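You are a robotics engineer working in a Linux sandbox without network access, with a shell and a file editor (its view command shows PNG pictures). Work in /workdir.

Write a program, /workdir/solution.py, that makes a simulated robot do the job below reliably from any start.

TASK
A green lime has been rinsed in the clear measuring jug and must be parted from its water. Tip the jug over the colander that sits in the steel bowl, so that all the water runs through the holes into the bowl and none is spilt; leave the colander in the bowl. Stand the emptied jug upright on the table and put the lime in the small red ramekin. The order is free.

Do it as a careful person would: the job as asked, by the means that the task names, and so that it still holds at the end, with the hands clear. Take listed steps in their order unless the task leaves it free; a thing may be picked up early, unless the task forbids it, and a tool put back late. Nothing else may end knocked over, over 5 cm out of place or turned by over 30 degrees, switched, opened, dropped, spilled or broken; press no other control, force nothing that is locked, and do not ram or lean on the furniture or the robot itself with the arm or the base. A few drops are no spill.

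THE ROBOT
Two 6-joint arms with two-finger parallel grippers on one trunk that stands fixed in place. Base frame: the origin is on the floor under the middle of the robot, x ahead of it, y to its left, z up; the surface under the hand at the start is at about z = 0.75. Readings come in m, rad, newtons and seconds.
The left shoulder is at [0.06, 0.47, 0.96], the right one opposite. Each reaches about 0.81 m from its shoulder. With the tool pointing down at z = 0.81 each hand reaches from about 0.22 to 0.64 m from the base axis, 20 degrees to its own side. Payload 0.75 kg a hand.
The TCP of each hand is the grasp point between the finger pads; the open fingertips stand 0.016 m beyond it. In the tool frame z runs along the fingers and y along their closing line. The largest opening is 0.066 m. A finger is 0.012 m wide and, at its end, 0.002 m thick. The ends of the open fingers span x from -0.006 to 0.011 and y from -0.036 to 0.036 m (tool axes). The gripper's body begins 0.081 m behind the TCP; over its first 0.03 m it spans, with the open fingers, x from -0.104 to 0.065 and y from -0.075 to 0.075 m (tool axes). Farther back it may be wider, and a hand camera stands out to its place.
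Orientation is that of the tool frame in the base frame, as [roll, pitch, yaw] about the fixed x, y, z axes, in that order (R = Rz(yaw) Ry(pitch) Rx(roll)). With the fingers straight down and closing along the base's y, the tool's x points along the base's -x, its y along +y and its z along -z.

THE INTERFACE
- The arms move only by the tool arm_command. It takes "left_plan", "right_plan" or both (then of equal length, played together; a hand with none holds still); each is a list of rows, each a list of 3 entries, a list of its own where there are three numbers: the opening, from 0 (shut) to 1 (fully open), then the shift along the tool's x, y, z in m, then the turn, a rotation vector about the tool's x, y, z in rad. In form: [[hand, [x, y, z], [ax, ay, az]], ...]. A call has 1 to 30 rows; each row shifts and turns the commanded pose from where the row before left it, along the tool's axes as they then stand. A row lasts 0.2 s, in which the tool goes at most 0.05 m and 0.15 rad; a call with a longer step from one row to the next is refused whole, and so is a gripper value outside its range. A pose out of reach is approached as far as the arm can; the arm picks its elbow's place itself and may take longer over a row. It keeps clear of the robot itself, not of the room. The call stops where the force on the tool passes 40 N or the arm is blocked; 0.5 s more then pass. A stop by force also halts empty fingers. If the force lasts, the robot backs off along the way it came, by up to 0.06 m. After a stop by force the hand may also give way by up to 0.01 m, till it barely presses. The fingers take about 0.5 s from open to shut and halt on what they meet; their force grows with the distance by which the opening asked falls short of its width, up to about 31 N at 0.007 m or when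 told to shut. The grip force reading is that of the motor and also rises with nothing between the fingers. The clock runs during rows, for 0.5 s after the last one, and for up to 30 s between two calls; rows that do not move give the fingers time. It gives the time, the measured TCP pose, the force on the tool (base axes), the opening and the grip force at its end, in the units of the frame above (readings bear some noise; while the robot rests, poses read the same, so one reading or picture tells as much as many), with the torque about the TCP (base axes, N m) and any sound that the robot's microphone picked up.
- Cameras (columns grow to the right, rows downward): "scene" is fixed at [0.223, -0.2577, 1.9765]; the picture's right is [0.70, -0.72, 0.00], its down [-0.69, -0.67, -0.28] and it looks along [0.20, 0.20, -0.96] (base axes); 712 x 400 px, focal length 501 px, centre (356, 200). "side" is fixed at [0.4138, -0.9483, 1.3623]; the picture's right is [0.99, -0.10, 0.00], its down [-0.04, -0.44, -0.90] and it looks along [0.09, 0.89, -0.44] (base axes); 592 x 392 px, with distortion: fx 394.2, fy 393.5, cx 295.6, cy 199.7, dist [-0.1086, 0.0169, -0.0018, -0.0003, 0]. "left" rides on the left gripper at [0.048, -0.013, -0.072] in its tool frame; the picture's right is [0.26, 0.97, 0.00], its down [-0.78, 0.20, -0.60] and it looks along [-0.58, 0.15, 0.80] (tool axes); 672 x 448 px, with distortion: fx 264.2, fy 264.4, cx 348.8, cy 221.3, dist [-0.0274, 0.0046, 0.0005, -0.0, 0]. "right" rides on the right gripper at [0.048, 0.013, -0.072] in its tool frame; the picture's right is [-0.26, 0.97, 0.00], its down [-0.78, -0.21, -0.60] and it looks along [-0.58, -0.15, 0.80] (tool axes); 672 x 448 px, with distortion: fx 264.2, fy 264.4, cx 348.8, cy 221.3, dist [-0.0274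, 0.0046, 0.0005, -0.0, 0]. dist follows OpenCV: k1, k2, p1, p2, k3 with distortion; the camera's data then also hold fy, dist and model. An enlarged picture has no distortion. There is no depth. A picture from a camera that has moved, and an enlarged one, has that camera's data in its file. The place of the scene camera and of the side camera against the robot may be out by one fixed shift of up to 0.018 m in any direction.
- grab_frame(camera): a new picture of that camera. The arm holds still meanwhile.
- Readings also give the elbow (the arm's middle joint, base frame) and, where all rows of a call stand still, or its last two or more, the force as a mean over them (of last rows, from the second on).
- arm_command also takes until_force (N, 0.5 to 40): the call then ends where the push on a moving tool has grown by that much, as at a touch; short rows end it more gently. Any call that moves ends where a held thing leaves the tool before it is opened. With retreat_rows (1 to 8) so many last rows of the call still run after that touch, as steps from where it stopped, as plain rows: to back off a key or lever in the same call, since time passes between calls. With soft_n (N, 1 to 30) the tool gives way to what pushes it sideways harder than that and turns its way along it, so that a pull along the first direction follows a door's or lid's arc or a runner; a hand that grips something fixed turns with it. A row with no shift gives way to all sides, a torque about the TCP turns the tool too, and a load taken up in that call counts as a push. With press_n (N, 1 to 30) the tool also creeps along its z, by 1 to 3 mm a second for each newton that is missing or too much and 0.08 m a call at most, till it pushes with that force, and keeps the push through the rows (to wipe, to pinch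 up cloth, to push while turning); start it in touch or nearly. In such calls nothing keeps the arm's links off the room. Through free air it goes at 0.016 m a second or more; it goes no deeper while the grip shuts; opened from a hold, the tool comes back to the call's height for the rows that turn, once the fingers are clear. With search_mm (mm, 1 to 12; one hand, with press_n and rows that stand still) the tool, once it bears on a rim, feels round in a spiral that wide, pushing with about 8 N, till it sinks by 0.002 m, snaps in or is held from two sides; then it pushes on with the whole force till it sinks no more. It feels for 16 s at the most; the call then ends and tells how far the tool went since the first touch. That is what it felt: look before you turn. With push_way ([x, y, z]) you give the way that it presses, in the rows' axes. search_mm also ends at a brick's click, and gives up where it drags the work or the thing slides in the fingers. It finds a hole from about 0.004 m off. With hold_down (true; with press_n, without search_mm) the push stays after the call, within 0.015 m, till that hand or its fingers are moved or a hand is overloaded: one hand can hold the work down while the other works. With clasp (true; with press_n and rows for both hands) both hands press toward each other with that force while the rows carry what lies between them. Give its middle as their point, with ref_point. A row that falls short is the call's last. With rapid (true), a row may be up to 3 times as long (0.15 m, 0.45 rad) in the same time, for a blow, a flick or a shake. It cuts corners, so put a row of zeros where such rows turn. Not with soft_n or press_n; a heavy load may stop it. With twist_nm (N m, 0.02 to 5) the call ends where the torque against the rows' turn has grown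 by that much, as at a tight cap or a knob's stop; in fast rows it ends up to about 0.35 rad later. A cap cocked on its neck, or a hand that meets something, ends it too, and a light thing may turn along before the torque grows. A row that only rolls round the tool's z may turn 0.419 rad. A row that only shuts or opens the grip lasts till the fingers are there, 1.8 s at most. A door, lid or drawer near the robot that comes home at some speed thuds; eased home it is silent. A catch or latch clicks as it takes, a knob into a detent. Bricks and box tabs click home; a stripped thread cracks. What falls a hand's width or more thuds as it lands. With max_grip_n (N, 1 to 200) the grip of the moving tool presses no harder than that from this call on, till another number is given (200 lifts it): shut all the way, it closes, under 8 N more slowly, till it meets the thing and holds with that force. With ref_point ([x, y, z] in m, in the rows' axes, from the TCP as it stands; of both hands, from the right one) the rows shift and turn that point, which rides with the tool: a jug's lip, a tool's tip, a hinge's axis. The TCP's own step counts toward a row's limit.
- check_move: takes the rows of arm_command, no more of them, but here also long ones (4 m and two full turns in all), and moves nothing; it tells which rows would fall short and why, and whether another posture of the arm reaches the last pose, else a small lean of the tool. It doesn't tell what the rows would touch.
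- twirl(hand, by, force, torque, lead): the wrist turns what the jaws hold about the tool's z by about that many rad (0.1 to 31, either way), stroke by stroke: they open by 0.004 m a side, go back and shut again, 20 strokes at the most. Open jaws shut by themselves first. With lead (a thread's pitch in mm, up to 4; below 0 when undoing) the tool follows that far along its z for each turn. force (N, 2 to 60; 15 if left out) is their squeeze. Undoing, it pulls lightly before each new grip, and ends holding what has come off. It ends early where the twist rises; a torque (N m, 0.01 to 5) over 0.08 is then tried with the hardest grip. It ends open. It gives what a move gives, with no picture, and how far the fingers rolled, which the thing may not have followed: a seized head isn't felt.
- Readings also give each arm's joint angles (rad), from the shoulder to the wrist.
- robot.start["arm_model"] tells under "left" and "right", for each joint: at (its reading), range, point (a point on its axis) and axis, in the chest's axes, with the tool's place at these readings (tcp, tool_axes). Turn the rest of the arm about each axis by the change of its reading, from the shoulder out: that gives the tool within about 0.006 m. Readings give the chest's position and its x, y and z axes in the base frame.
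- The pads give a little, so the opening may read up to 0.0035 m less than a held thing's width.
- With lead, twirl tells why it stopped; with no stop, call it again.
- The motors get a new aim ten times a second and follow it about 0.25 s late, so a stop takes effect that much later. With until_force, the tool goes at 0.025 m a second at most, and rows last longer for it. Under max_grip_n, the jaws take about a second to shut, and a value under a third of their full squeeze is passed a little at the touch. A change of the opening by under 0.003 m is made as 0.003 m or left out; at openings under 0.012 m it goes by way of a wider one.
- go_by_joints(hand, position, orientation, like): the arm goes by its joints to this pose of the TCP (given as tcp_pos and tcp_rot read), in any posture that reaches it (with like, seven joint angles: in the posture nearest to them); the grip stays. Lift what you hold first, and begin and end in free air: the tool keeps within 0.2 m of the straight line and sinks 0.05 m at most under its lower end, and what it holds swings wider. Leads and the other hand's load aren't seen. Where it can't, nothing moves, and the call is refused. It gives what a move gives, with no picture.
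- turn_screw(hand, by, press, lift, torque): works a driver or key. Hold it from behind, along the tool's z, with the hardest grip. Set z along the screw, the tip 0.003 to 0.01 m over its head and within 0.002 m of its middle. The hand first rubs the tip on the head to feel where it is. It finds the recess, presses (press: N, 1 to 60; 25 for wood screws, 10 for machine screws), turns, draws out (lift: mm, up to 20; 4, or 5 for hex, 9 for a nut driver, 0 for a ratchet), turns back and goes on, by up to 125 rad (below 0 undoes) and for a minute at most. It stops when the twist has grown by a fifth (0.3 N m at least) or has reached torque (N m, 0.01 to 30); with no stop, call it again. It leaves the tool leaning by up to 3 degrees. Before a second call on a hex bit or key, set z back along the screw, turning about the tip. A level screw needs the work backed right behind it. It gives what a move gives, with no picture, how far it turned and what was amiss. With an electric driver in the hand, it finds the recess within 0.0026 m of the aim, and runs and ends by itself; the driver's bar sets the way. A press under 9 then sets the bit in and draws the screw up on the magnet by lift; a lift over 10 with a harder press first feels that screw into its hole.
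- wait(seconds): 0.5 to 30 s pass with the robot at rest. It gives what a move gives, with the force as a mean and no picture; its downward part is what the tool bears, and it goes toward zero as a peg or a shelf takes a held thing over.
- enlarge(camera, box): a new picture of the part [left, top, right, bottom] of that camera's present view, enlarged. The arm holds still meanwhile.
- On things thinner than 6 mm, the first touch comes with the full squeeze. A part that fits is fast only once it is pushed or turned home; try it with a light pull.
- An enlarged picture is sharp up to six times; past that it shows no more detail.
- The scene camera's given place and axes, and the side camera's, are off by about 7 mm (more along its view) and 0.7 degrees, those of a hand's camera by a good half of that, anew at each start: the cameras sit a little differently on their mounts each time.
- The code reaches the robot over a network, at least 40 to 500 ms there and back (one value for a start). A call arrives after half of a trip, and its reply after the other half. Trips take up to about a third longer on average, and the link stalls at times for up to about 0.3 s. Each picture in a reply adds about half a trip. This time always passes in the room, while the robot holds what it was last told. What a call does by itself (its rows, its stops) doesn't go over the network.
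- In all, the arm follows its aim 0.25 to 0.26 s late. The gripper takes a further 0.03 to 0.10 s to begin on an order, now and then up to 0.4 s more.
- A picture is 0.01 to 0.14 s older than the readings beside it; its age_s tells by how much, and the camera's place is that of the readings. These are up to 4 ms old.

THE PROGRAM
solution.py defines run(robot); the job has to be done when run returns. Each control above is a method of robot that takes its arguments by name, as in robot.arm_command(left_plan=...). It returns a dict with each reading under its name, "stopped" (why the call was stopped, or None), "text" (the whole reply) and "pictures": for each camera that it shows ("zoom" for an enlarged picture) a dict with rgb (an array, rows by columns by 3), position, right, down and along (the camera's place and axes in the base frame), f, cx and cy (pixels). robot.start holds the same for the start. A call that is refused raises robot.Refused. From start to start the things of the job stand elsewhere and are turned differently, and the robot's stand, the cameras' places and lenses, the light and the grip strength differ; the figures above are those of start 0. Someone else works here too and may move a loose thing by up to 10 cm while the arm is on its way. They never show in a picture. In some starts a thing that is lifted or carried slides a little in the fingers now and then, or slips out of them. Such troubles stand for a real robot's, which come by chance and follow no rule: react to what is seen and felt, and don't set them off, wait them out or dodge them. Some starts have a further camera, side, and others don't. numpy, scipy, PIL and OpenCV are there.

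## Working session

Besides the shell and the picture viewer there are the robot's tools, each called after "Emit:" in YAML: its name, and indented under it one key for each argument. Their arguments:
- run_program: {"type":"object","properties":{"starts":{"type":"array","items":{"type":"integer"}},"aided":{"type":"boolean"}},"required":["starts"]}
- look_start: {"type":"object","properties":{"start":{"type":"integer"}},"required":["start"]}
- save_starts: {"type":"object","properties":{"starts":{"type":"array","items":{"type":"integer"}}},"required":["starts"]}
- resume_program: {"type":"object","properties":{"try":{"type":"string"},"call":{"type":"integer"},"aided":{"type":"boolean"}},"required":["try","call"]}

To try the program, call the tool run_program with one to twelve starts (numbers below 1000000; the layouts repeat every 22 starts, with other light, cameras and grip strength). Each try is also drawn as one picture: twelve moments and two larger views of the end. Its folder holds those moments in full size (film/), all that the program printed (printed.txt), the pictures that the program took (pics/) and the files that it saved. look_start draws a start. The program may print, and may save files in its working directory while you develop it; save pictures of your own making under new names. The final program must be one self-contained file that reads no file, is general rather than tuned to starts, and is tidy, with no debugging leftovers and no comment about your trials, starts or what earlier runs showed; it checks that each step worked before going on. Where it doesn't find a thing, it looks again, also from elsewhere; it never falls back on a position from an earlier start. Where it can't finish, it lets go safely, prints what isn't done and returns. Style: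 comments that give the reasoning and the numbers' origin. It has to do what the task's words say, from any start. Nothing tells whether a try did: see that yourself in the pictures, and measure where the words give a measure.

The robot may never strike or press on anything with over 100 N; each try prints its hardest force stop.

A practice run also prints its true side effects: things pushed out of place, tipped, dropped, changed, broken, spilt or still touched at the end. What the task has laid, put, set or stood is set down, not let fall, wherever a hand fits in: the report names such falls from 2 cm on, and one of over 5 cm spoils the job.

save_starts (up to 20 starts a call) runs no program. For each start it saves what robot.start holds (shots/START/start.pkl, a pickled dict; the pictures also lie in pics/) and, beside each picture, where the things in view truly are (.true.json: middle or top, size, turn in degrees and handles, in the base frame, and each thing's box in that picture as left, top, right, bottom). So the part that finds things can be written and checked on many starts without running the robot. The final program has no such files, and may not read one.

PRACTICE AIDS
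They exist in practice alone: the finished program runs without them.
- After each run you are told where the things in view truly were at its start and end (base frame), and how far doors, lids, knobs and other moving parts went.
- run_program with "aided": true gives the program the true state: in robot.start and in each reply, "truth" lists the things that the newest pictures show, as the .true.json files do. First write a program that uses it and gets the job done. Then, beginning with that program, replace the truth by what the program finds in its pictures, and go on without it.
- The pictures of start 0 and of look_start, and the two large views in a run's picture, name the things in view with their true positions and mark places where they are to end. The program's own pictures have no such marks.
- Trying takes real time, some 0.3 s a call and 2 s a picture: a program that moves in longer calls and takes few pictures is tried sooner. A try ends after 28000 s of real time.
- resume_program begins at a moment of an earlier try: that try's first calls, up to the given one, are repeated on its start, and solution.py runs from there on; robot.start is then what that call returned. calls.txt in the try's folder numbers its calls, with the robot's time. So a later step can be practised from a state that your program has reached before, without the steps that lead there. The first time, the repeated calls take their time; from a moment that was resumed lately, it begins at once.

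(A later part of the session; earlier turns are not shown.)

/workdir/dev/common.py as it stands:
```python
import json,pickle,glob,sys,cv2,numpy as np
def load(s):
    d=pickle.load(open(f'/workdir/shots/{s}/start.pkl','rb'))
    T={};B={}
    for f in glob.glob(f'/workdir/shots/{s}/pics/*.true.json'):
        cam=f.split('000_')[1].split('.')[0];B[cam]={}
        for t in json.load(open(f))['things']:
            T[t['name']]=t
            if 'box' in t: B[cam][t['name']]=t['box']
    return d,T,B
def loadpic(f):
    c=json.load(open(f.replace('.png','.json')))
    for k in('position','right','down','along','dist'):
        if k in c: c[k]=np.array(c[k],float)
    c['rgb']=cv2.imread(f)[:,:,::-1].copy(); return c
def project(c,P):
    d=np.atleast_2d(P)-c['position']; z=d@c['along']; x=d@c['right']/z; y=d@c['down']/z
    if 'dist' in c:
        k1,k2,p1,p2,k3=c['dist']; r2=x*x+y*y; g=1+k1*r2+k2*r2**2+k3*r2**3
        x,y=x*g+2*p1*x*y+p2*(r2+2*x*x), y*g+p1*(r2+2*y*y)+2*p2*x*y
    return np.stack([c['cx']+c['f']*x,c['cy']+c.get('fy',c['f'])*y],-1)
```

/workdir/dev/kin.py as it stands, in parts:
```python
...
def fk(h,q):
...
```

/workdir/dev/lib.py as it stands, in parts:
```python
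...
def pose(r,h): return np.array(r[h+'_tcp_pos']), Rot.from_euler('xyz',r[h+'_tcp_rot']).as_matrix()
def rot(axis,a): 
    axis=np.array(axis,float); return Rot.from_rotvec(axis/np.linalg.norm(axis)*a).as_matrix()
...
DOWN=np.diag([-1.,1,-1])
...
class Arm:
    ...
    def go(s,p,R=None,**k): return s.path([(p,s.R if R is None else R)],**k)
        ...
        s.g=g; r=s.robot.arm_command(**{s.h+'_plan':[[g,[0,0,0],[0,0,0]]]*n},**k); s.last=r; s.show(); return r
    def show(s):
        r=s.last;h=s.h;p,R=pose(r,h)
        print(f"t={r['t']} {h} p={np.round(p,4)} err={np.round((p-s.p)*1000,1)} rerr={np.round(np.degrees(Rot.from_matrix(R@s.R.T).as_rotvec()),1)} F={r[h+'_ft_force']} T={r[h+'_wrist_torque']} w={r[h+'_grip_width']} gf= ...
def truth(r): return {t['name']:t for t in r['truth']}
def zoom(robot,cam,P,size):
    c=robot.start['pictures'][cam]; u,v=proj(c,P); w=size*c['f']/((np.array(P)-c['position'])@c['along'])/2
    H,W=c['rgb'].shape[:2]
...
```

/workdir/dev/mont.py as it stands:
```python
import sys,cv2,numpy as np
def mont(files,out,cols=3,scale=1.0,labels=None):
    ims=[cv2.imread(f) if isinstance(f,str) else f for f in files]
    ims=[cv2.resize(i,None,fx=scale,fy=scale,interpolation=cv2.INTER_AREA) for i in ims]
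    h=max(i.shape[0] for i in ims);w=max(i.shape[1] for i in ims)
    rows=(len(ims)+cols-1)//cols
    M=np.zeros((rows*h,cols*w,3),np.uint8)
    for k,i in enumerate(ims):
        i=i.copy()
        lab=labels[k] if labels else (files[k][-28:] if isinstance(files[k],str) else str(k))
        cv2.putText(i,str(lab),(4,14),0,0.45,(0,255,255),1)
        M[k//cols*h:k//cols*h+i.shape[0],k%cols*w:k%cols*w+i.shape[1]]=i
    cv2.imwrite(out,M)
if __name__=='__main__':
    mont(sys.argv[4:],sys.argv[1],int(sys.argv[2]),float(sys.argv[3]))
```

```bash
cd /workdir; tail -3 runs/005_start0/calls.txt; python3 - <<'E'
import re
s=open('dev/lib.py').read()
s=s.replace("""    def show(s):
        r=s.last;h=s.h;p,R=pose(r,h)
""","""    def show(s):
        r=s.last;h=s.h;p,R=pose(r,h)
        for l in r['text'].split('\\n'):
            if not l.startswith(('t:','left_','right_','chest','left joints','right joints')): print('   TEXT',l)
""")
open('dev/lib.py','w').write(s)
E
cat > dev/e3.py <<'E'
def run(robot):
    A=Arm(robot,'right');B=Arm(robot,'left')
    A.go([0.34,-0.15,1.05],DOWN); A.go([0.3,-0.42,1.1],DOWN)
    r=robot.enlarge(camera='scene',box=[200,115,410,235])
    r=robot.enlarge(camera='side',box=[180,150,340,256])
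    C=np.array([0.416,0.084,0.887]);S=np.array([0.06,0.47,0.96])
    u=C-S;u[2]=0;u/=np.linalg.norm(u);yaw=np.arctan2(u[1],u[0])
    R=rot(Z,yaw)@DOWN
    for d,z in((0.0,1.0),(0.0,0.93),(-0.06,0.95)):
        B.go(C*[1,1,0]+d*u+z*Z,R); robot.grab_frame(camera='left')
    B.go(C*[1,1,0]-0.04*u+1.0*Z,R@rot(Y,0.0)); 
    B.go(C*[1,1,0]-0.04*u+1.0*Z,rot(Z,yaw)@rot(Y,0.3)@DOWN); robot.grab_frame(camera='left')
    R=rot(Z,yaw)@rot(Y,-0.35)@DOWN
    def W(D,el): return S+D*(np.cos(el)*u+np.sin(el)*Z)+0.2*R[:,2]
    print('slow steps')
    B.go(W(0.5,0.33),R)
    for D in (0.54,0.57,0.59,0.6,0.59,0.57,0.54,0.5): B.go(W(D,0.33),step=0.01)
    print('fast')
    B.go(W(0.6,0.33)); B.go(W(0.5,0.33))
    print('down-in')
    B.go(W(0.595,0.45)); B.go(W(0.56,0.35),step=0.02);B.go(W(0.5,0.3),step=0.02)
    print('up-in')
    B.go(W(0.595,0.3)); B.go(W(0.56,0.45),step=0.02);B.go(W(0.5,0.6),step=0.02)
    print('joints')
    B.go(W(0.598,0.33))
    r=robot.go_by_joints(hand='left',position=W(0.48,0.45).tolist(),orientation=Rot.from_matrix(R).as_euler('xyz').tolist());print(r['text'])
    B.p=W(0.48,0.45)
    print('beyond')
    B.go(W(0.63,0.33));B.go(W(0.5,0.33))
E
cat dev/lib.py dev/e3.py > solution.py
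```

```text
45 56.0 s arm_command
46 57.3 s arm_command
47 57.5 s enlarge
```

Emit:
resume_program:
  try: "005_start0"
  call: 46
  aided: true

```text
start 0: the program ran to its end; ended at 101 s after 34 calls; force stops 4, the hardest at 40 N; side effects: none; picture: runs/006_start0/film.png
truly, at the start (base frame, m): measuring jug middle [0.38, -0.178, 0.822], turned 90.0 degrees; steel mixing bowl middle [0.42, 0.087, 0.812], turned 90.0 degrees; side table top top [0.52, 0.03, 0.75], turned 90.0 degrees; lime middle [0.38, -0.193, 0.777], turned 90.0 degrees; ramekin middle [0.467, 0.321, 0.773], turned -117.0 degrees; colander middle [0.42, 0.087, 0.824], turned 90.0 degrees
truly, at the end (base frame, m): measuring jug middle [0.36, -0.148, 0.822], turned 101.0 degrees; steel mixing bowl middle [0.417, 0.084, 0.812], turned 85.0 degrees; side table top top [0.52, 0.03, 0.75], turned 90.0 degrees; lime middle [0.412, 0.133, 0.81], turned 47.0 degrees; ramekin middle [0.467, 0.321, 0.773], turned -117.0 degrees; colander middle [0.416, 0.084, 0.824], turned 81.0 degrees; apple middle [0.6, 0.357, 0.783], turned 90.0 degrees
4 left p=[0.4317 0.0705 0.9003] err=[  1.4   2.  -19.6] rerr=[1.8 1.1 0.1] F=[15.2, -16.9, -1.0] T=[0.22, 0.19, 0.01] w=0.066 gf=0.1 q=[0.824, 0.522, 0.0, 1.389, -0.007, 0.916, 0.0] []
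up-in
   TEXT stops so far: 4, the hardest at 40 N
t=90.7 left p=[0.4928 0.0035 0.9442] err=[ 0.9  1.8 -3.8] rerr=[0.6 0.  0.4] F=[-21.4, 22.4, -6.4] T=[-0.04, -0.14, 0.08] w=0.066 gf=0.1 q=[0.826, 0.892, 0.0, 0.578, -0.009, 1.33, 0.003] []
   TEXT stops so far: 4, the hardest at 40 N
t=92.3 left p=[0.4532 0.0478 0.9953] err=[  4.8  -1.1 -20.4] rerr=[1.5 0.9 0.3] F=[19.2, -19.6, 3.4] T=[-0.22, -0.19, -0.03] w=0.066 gf=0.1 q=[0.824, 0.579, 0.0, 0.97, -0.009, 1.272, 0.002] []
   TEXT stops so far: 4, the hardest at 40 N
t=94.0 left p=[0.3911 0.1142 1.041 ] err=[  4.8  -2.  -13.4] rerr=[1.3 0.7 0.3] F=[14.0, -14.2, 5.9] T=[0.06, 0.13, -0.04] w=0.066 gf=0.0 q=[0.824, 0.216, 0.0, 1.388, -0.007, 1.215, 0.0] []
joints
   TEXT stops so far: 4, the hardest at 40 N
t=95.8 left p=[0.4909 0.0057 0.9621] err=[ 0.9  2.  -3.8] rerr=[0.7 0.1 0.3] F=[-23.8, 25.2, -9.0] T=[-0.19, -0.25, 0.03] w=0.066 gf=0.0 q=[0.826, 0.89, 0.0, 0.522, -0.009, 1.391, 0.002] []
t: 97.8
left_tcp_pos: [0.4013, 0.102, 0.9613]
left_tcp_rot: [3.138, 0.307, 2.318]
left_ft_force: [15.6, -15.2, 1.3]
left_wrist_torque: [0.2, 0.23, 0.01]
left_grip_width: 0.066
left_grip_force: 0.2
left_joint angles: [0.826, 0.319, 0.0, 1.501, -0.003, 1.014, 0.002]
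left_elbow: [0.162, 0.3589, 1.226]
right_tcp_pos: [0.2989, -0.4236, 1.103]
right_tcp_rot: [3.105, 0.005, 3.136]
right_ft_force: [4.0, 0.9, -0.1]
right_wrist_torque: [0.0, -0.07, -0.03]
right_grip_width: 0.066
right_grip_force: 0.1
right_joint angles: [0.162, -0.38, 0.0, 1.81, 0.037, 1.7, 0.171]
right_elbow: [0.0051, -0.4791, 1.2611]
chest position: [0.0, -0.0, 0.9599]
chest axes: [[1.0, 0.0, 0.0], [0.0, 1.0, 0.0], [0.0, 0.0, 1.0]]
stops so far: 4, the hardest at 40 N
beyond
   TEXT left hand out of reach, approached as far as the arm can: row 5 (row 5: the arm is stretched; short by 0.023 m and 0.0 rad)
   TEXT stops so far: 4, the hardest at 40 N
t=99.7 left p=[ 4.930e-01 -1.000e-04  9.695e-01] err=[-17.6  18.4  -6.8] rerr=[0.5 0.1 0.2] F=[-0.9, -0.7, 3.2] T=[0.1, 0.03, 0.05] w=0.066 gf=0.1 q=[0.829, 1.019, 0.0, 0.241, -0.007, 1.541, 0.005] []
   TEXT stops so far: 4, the hardest at 40 N
t=101.4 left p=[0.4099 0.092  0.9111] err=[-17.3  20.1 -23. ] rerr=[2.4 1.9 0. ] F=[14.4, -14.3, -0.1] T=[0.14, 0.21, -0.03] w=0.066 gf=0.0 q=[0.826, 0.421, 0.0, 1.517, -0.003, 0.908, 0.0] []
```

```bash
cd /workdir; grep -v "stops so far" runs/006_start0/printed.txt | head -24 | cut -c1-230; ls runs/006_start0/pics; python3 dev/mont.py dev/m1.png 3 0.9 $(ls runs/006_start0/pics/*.png | tail -6)
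```

```text
t=59.6 right p=[ 0.3401 -0.1539  1.0658] err=[ 0.1 -3.9 15.8] rerr=[ 1.8 -1.2  0.2] F=[-12.2, -14.4, -9.8] T=[0.18, -0.3, 0.05] w=0.066 gf=0.2 q=[0.843, 0.194, 0.0, 1.302, 0.005, 1.609, 0.838] []
t=61.7 right p=[ 0.3031 -0.4217  1.1027] err=[ 3.1 -1.7  2.7] rerr=[ 2.  -0.5 -0.1] F=[12.8, 2.8, 7.2] T=[0.02, -0.52, -0.07] w=0.066 gf=0.0 q=[0.169, -0.367, 0.0, 1.801, 0.033, 1.695, 0.175] []
t=64.8 left p=[0.4175 0.0869 0.9977] err=[ 1.5  2.9 -2.3] rerr=[0.4 0.3 0.6] F=[-18.1, 19.2, -9.7] T=[-0.14, -0.16, 0.04] w=0.066 gf=0.0 q=[0.82, 0.644, 0.0, 0.817, -0.002, 1.691, 0.005] []
t=66.2 left p=[0.4206 0.083  0.9334] err=[ 4.6 -1.   3.4] rerr=[-0.  -0.1  0.4] F=[3.8, -4.9, 5.9] T=[0.22, 0.17, 0.03] w=0.066 gf=0.0 q=[0.822, 0.654, 0.0, 1.011, -0.002, 1.475, 0.003] []
t=67.5 left p=[0.3798 0.1272 0.9356] err=[  4.5  -0.9 -14.4] rerr=[1.3 1.1 0.3] F=[14.5, -14.8, 0.8] T=[0.22, 0.21, -0.03] w=0.066 gf=0.1 q=[0.82, 0.445, 0.0, 1.36, -0.002, 1.367, 0.0] []
t=68.8 left p=[0.3893 0.1164 0.9968] err=[ 0.4  3.  -3.2] rerr=[0.3 0.1 0.3] F=[-14.7, 16.5, -7.7] T=[-0.17, -0.16, 0.01] w=0.066 gf=0.0 q=[0.822, 0.452, 0.0, 1.143, -0.002, 1.553, 0.002] []
t=70.2 left p=[0.3907 0.1138 0.9978] err=[ 1.8  0.4 -2.2] rerr=[ 0.4 -0.3  0.2] F=[-21.3, 22.5, -9.4] T=[-0.05, -0.15, 0.02] w=0.066 gf=0.0 q=[0.826, 0.757, 0.0, 0.641, -0.007, 2.046, 0.002] []
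slow steps
t=72.3 left p=[0.4285 0.0739 0.9161] err=[  1.3   2.  -18. ] rerr=[2.  1.3 0.2] F=[16.6, -16.7, -0.9] T=[0.09, 0.13, 0.01] w=0.066 gf=0.0 q=[0.824, 0.492, 0.0, 1.384, -0.009, 0.958, 0.005] []
t=73.9 left p=[0.4529 0.0469 0.9428] err=[ 0.1  2.8 -4.3] rerr=[0.6 0.  0.4] F=[-16.9, 17.9, -4.7] T=[-0.16, -0.25, 0.03] w=0.066 gf=0.1 q=[0.826, 0.581, 0.0, 1.148, -0.009, 1.073, 0.007] []
t=75.2 left p=[0.4724 0.0255 0.9527] err=[ 0.3  2.3 -4.1] rerr=[0.7 0.1 0.4] F=[-20.1, 21.0, -5.8] T=[-0.13, -0.24, 0.03] w=0.066 gf=0.0 q=[0.826, 0.707, 0.0, 0.894, -0.009, 1.203, 0.005] []
t=76.3 left p=[0.4858 0.0114 0.9589] err=[ 0.9  2.1 -4.4] rerr=[0.7 0.1 0.3] F=[-22.0, 24.5, -7.4] T=[-0.13, -0.22, 0.05] w=0.066 gf=0.0 q=[0.826, 0.824, 0.0, 0.658, -0.009, 1.321, 0.002] []
t=77.3 left p=[0.4926 0.0042 0.9626] err=[ 1.3  1.9 -4. ] rerr=[0.7 0.1 0.3] F=[-23.1, 25.2, -7.8] T=[-0.19, -0.22, -0.01] w=0.066 gf=0.1 q=[0.826, 0.916, 0.0, 0.468, -0.009, 1.417, 0.002] []
t=78.4 left p=[0.4873 0.01   0.9369] err=[  2.4   0.7 -26.4] rerr=[2.1 1.4 0.2] F=[26.6, -27.3, 4.8] T=[0.25, 0.17, 0.01] w=0.066 gf=0.1 q=[0.824, 0.874, 0.0, 0.628, -0.009, 1.332, 0.002] []
t=79.5 left p=[0.475  0.0237 0.9323] err=[  2.9   0.5 -24.5] rerr=[1.9 1.3 0.1] F=[21.0, -24.6, 3.5] T=[0.18, 0.23, 0.01] w=0.066 gf=0.0 q=[0.824, 0.756, 0.0, 0.866, -0.007, 1.211, 0.0] []
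t=80.8 left p=[0.4554 0.0452 0.9254] err=[  2.6   1.1 -21.7] rerr=[1.8 1.2 0.1] F=[18.5, -18.4, 1.7] T=[0.17, 0.22, -0.03] w=0.066 gf=0.1 q=[0.824, 0.623, 0.0, 1.126, -0.007, 1.08, 0.002] []
t=82.5 left p=[0.4295 0.0738 0.9174] err=[  2.3   1.9 -16.7] rerr=[1.7 1.  0.2] F=[15.6, -18.3, -0.7] T=[0.21, 0.27, 0.02] w=0.066 gf=0.0 q=[0.822, 0.489, 0.0, 1.384, -0.007, 0.953, 0.0] []
fast
t=83.8 left p=[0.493  0.0037 0.9653] err=[ 1.7  1.4 -1.3] rerr=[0.6 0.1 0.3] F=[-21.2, 22.1, -6.9] T=[-0.08, -0.16, 0.05] w=0.066 gf=0.0 q=[0.826, 0.925, 0.0, 0.443, -0.009, 1.431, 0.003] []
t=85.1 left p=[0.4306 0.0726 0.9175] err=[  3.4   0.7 -16.6] rerr=[1.7 1.1 0.1] F=[14.4, -15.9, -0.4] T=[0.11, 0.18, 0.01] w=0.066 gf=0.1 q=[0.822, 0.494, 0.0, 1.375, -0.007, 0.955, 0.0] []
down-in
t=86.4 left p=[0.4717 0.0265 1.0298] err=[ 2.   0.8 -1.1] rerr=[ 0.4 -0.1  0.6] F=[-20.2, 22.6, -10.4] T=[-0.05, -0.08, 0.03] w=0.066 gf=0.2 q=[0.826, 0.75, 0.0, 0.552, -0.009, 1.494, 0.005] []
t=87.9 left p=[0.4651 0.0334 0.9411] err=[  2.    0.5 -23. ] rerr=[2.  1.3 0.2] F=[21.3, -23.3, 2.8] T=[0.23, 0.18, -0.04] w=0.066 gf=0.0 q=[0.826, 0.684, 0.0, 0.965, -0.009, 1.183, 0.003] []
t=89.4 left p=[0.4317 0.0705 0.9003] err=[  1.4   2.  -19.6] rerr=[1.8 1.1 0.1] F=[15.2, -16.9, -1.0] T=[0.22, 0.19, 0.01] w=0.066 gf=0.1 q=[0.824, 0.522, 0.0, 1.389, -0.007, 0.916, 0.0] []
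059_zoom.json
059_zoom.png
060_zoom.json
060_zoom.png
063_left.json
063_left.png
065_left.json
065_left.png
067_left.json
067_left.png
071_left.json
071_left.png
```

View /workdir/dev/m1.png

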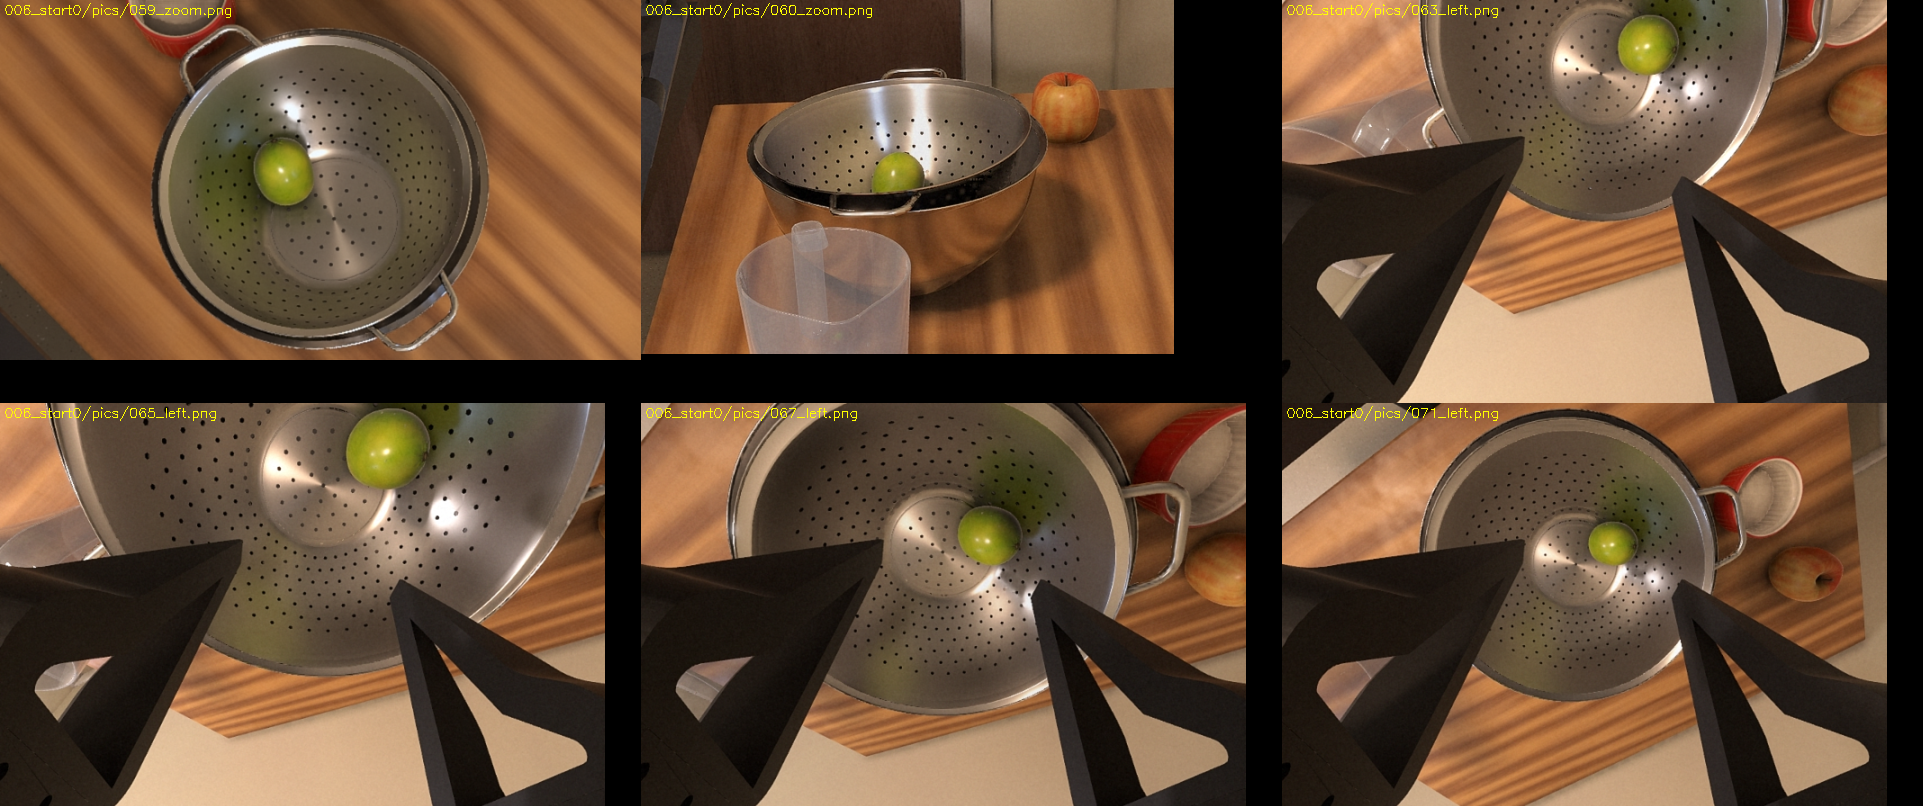

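```bash
cd /workdir/dev; cat > t2.py <<'E'
from common import *
from mont import mont
ims=[];labs=[]
for s in range(40):
    d,T,B=load(s)
    b=B['side'].get('measuring jug')
    if b is None or d['pictures']['side']['position'][1]>0: continue
    im=d['pictures']['side']['rgb'][:,:,::-1]
    cx,cy=(b[0]+b[2])//2,(b[1]+b[3])//2;w=int(max(b[3]-b[1],b[2]-b[0])*0.6)
    c=cv2.getRectSubPix(np.ascontiguousarray(im),(int(1.5*w),2*w),(cx,cy))
    ims.append(cv2.resize(c,(180,240),interpolation=cv2.INTER_CUBIC));labs.append(s)
mont(ims,'m1.png',9,1,labs)
ims=[]
for s in range(0,24):
    d,T,B=load(s)
    ims.append(d['pictures']['left']['rgb'][100:280,200:500,::-1])
mont(ims,'m2.png',6,1)
E
python3 t2.py
```

```text
(no output)
```

View /workdir/dev/m1.png

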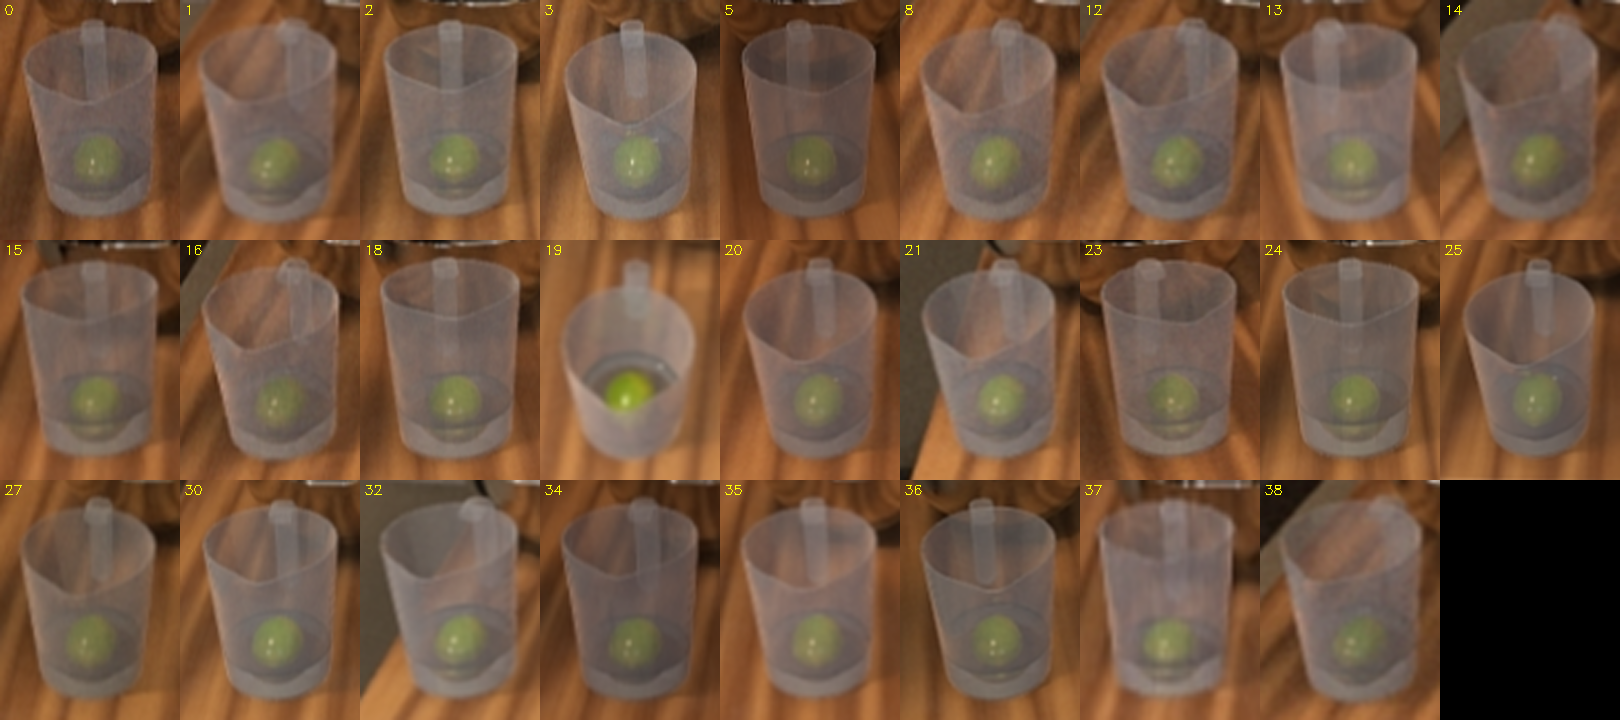

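View /workdir/dev/m2.png

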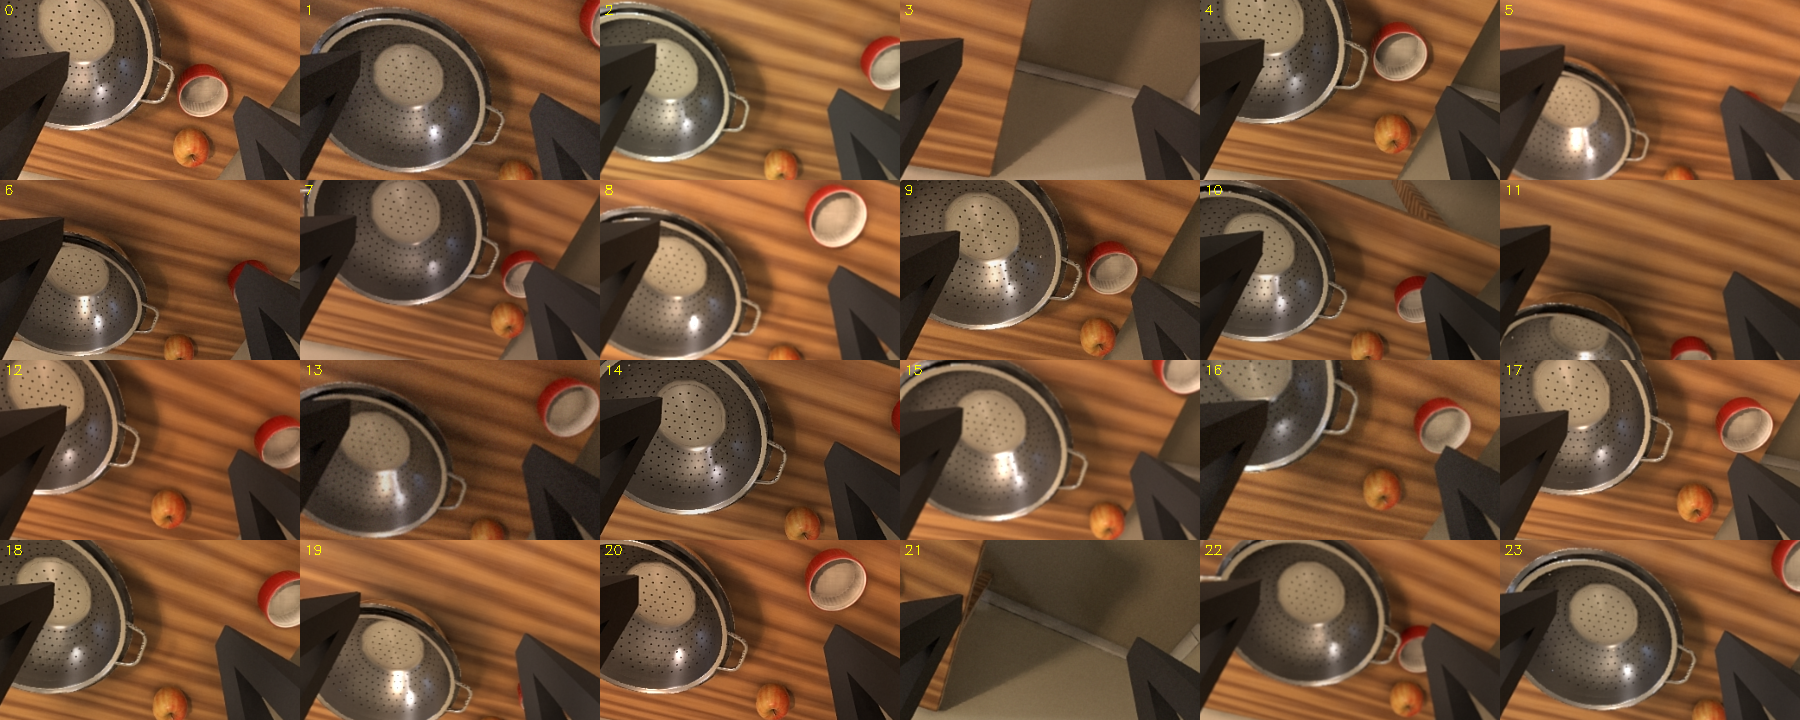

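```bash
cd /workdir/dev; cat > t3.py <<'E'
import numpy as np,re,sys
from scipy.spatial.transform import Rotation as Rot
from kin import fk
K=np.array([[0,0,1],[0,1,0],[-1,0,0.]])
def ik(h,p,R):
    S=np.array([0.06,0.47 if h=='left' else -0.47,0.96]);L1,L2=0.3058,0.30
    w=p-0.1997*R[:,2]-S;r=np.hypot(w[0],w[1]);D=np.linalg.norm(w);el=np.arctan2(w[2],r)
    a=np.arctan2(w[1],w[0]);e1=el+np.arccos((L1**2+D*D-L2**2)/(2*L1*D));e2=el-np.arccos((L2**2+D*D-L1**2)/(2*L2*D))
    F=Rot.from_euler('ZY',[a,-e2]).as_matrix()
    return np.r_[a,-e1,e1-e2,Rot.from_matrix(F.T@R@K.T).as_euler('XYX')]
np.set_printoptions(precision=2,suppress=True,linewidth=200)
prev={}
for f in sys.argv[1:]:
  for l in open(f):
    g=re.match(r't=(\S+) (\w+) p=\[(.*?)\] err=\[(.*?)\] rerr=\[(.*?)\] F=\[(.*?)\] T=\[(.*?)\].*q=\[(.*?)\]',l)
    if not g: continue
    v=lambda s:np.array([float(x) for x in s.replace(',',' ').split()])
    h=g[2];q=v(g[8]);_,R,J=fk(h,q);p=v(g[3])
    qm=ik(h,p,R);qc=ik(h,p-v(g[4])/1000,Rot.from_rotvec(-np.radians(v(g[5]))).as_matrix()@R)
    d=qm-prev.get(h,qm);prev[h]=qm
    print(g[1],h[0],qm,''.join('+' if x>0.01 else '-' if x<-0.01 else '0' for x in d),'cmd-meas deg',np.degrees(qc-qm))
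E
python3 t3.py ../runs/004_start0/printed.txt ../runs/006_start0/printed.txt 2>/dev/null; python3 t3.py ../runs/005_start0/printed.txt 2>/dev/null| head -15
```

```text
2.2 r [ 1.29 -1.33  1.84 -0.88  1.02  1.77] 000000 cmd-meas deg [-0.09  0.37  0.52 -0.19 -0.57 -0.3 ]
4.6 r [ 1.29 -1.33  1.85 -0.89  1.01  1.77] 000000 cmd-meas deg [-0.18  0.35  0.28  0.05 -0.42 -0.31]
6.8 r [ 1.29 -1.33  1.85 -0.89  1.01  1.77] 000000 cmd-meas deg [-0.23  0.34  0.25  0.06 -0.43 -0.24]
8.9 r [ 0.67 -1.13  1.08  0.    1.61  0.67] -+-++- cmd-meas deg [-0.14  0.87 -1.04 -0.14  0.8  -0.05]
12.8 r [ 0.67 -1.12  1.07  0.01  1.62 -0.9 ] 00-0+- cmd-meas deg [ 0.18  0.52 -0.3  -0.53  0.07 -0.24]
14.6 r [ 0.67 -1.12  1.07  0.01  1.62 -0.9 ] 000000 cmd-meas deg [ 0.18  0.49 -0.26 -0.53  0.06  0.16]
18.2 r [ 0.98 -0.57  0.22  0.    1.91  0.98] ++-0++ cmd-meas deg [-0.06 -1.06  2.95 -0.06 -1.8   0.12]
19.3 r [ 1.02 -0.67  0.69 -0.    1.59  1.02] +-+0-+ cmd-meas deg [-0.14 -2.73  2.15  0.01 -1.53 -0.04]
59.6 r [ 0.84 -1.18  1.11  0.    1.61  0.84] --+0+- cmd-meas deg [ 0.5   1.98  0.22 -0.3  -0.06  0.69]
61.7 r [ 0.17 -1.74  1.61  0.03  1.69  0.18] --+++- cmd-meas deg [ 2.05 -0.01  0.5  -1.9   0.34  1.7 ]
64.8 l [-0.82 -0.73  0.62  0.    1.69 -0.01] 000000 cmd-meas deg [-0.32 -0.12 -0.24 -0.05 -0.14  0.28]
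66.2 l [-0.82 -0.72  0.82  0.    1.47 -0.  ] 0++0-0 cmd-meas deg [-0.27 -0.82  2.1  -0.07 -1.21  0.14]
67.5 l [-0.82 -0.93  1.16  0.    1.37 -0.  ] 0-+0-0 cmd-meas deg [-0.3  -2.56  1.28 -0.08 -0.42  0.02]
68.8 l [-0.82 -0.92  0.95  0.    1.55 -0.  ] 00-0+0 cmd-meas deg [-0.22  0.2  -0.94 -0.13  0.45  0.08]
70.2 l [-0.83 -0.61  0.44  0.01  2.05 -0.  ] 0+-0+0 cmd-meas deg [-0.02 -0.35  0.21 -0.47  0.06  0.11]
72.3 l [-0.82 -0.88  1.19  0.01  0.96 -0.01] 0-+0-0 cmd-meas deg [-0.09 -2.27  0.71 -0.51 -0.79  0.26]
73.9 l [-0.83 -0.79  0.95  0.01  1.07 -0.01] 0+-0+0 cmd-meas deg [-0.02 -0.01 -0.72 -0.58  0.28  0.5 ]
75.2 l [-0.83 -0.67  0.7   0.01  1.2  -0.01] 0+-0+0 cmd-meas deg [ 0.   -0.15 -0.39 -0.55 -0.05  0.44]
76.3 l [-0.83 -0.55  0.46  0.01  1.32 -0.  ] 0+-0+0 cmd-meas deg [-0.04 -0.26 -0.22 -0.48 -0.1   0.22]
77.3 l [-0.83 -0.46  0.28  0.01  1.41 -0.  ] 0+-0+0 cmd-meas deg [-0.06 -0.52  0.35 -0.47 -0.42  0.16]
78.4 l [-0.83 -0.5   0.44  0.01  1.33 -0.  ] 0-+0-0 cmd-meas deg [-0.07 -3.19  1.48 -0.43 -0.78  0.09]
79.5 l [-0.82 -0.62  0.67  0.01  1.21 -0.  ] 0-+0-0 cmd-meas deg [-0.13 -2.94  1.15 -0.33 -0.48 -0.02]
80.8 l [-0.82 -0.75  0.93  0.01  1.08 -0.  ] 0-+0-0 cmd-meas deg [-0.16 -2.56  0.73 -0.34 -0.3  -0.  ]
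82.5 l [-0.82 -0.89  1.19  0.01  0.95 -0.  ] 0-+0-0 cmd-meas deg [-0.16 -2.09  0.58 -0.5  -0.41  0.19]
83.8 l [-0.83 -0.45  0.25  0.01  1.43 -0.  ] 0+-0+0 cmd-meas deg [-0.08 -1.15  2.08 -0.39 -1.44  0.15]
85.1 l [-0.82 -0.88  1.18  0.01  0.95 -0.  ] 0-+0-0 cmd-meas deg [-0.21 -2.44  1.19 -0.36 -0.75 -0.01]
86.4 l [-0.83 -0.63  0.36  0.01  1.49 -0.01] 0+-0+0 cmd-meas deg [-0.02 -0.65  1.03 -0.52 -0.61  0.47]
87.9 l [-0.83 -0.69  0.77  0.01  1.18 -0.  ] 0-+0-0 cmd-meas deg [-0.03 -2.67  0.84 -0.47 -0.52  0.21]
89.4 l [-0.82 -0.85  1.19  0.01  0.91 -0.  ] 0-+0-0 cmd-meas deg [-0.11 -2.31  0.42 -0.49 -0.19  0.16]
90.7 l [-0.83 -0.48  0.38  0.01  1.33 -0.  ] 0+-0+0 cmd-meas deg [-0.01 -0.2  -0.25 -0.53  0.01  0.36]
92.3 l [-0.82 -0.8   0.78  0.01  1.27 -0.  ] 0-+0-0 cmd-meas deg [-0.14 -2.4   0.56 -0.41  0.13  0.15]
94.0 l [-0.82 -1.16  1.19  0.01  1.21 -0.  ] 0-+0-0 cmd-meas deg [-0.08 -1.95  0.47 -0.45  0.05  0.24]
95.8 l [-0.83 -0.48  0.32  0.01  1.39 -0.  ] 0+-0+0 cmd-meas deg [-0.04 -0.31 -0.   -0.47 -0.27  0.2 ]
1.9 l [-0.22 -1.79  1.59 -0.    1.77 -0.22] 000000 cmd-meas deg [-0.15 -0.39  0.19  0.22  0.15 -0.21]
4.2 r [ 0.96 -1.46  1.94 -0.48  0.49  0.7 ] 000000 cmd-meas deg [-0.07 -0.76  0.52 -0.82 -0.85  0.59]
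6.5 r [ 0.94 -1.25  2.03 -1.13  0.24  1.39] -++--+ cmd-meas deg [-0.16  1.04  0.45 -1.05 -0.23  0.7 ]
9.0 r [ 0.94 -1.25  2.03 -1.14  0.23  1.38] 00000- cmd-meas deg [ 0.28  0.91  0.46 -0.76 -0.11  1.58]
11.1 r [ 0.94 -1.28  2.02 -0.8   0.29  1.05] 0--++- cmd-meas deg [ 0.04 -1.68 -0.66 -1.24  0.15  0.36]
13.6 r [ 0.94 -1.49  1.72 -0.3   0.74  0.49] 0--++- cmd-meas deg [ 0.12 -1.78 -0.66 -0.78  0.03 -0.18]
```

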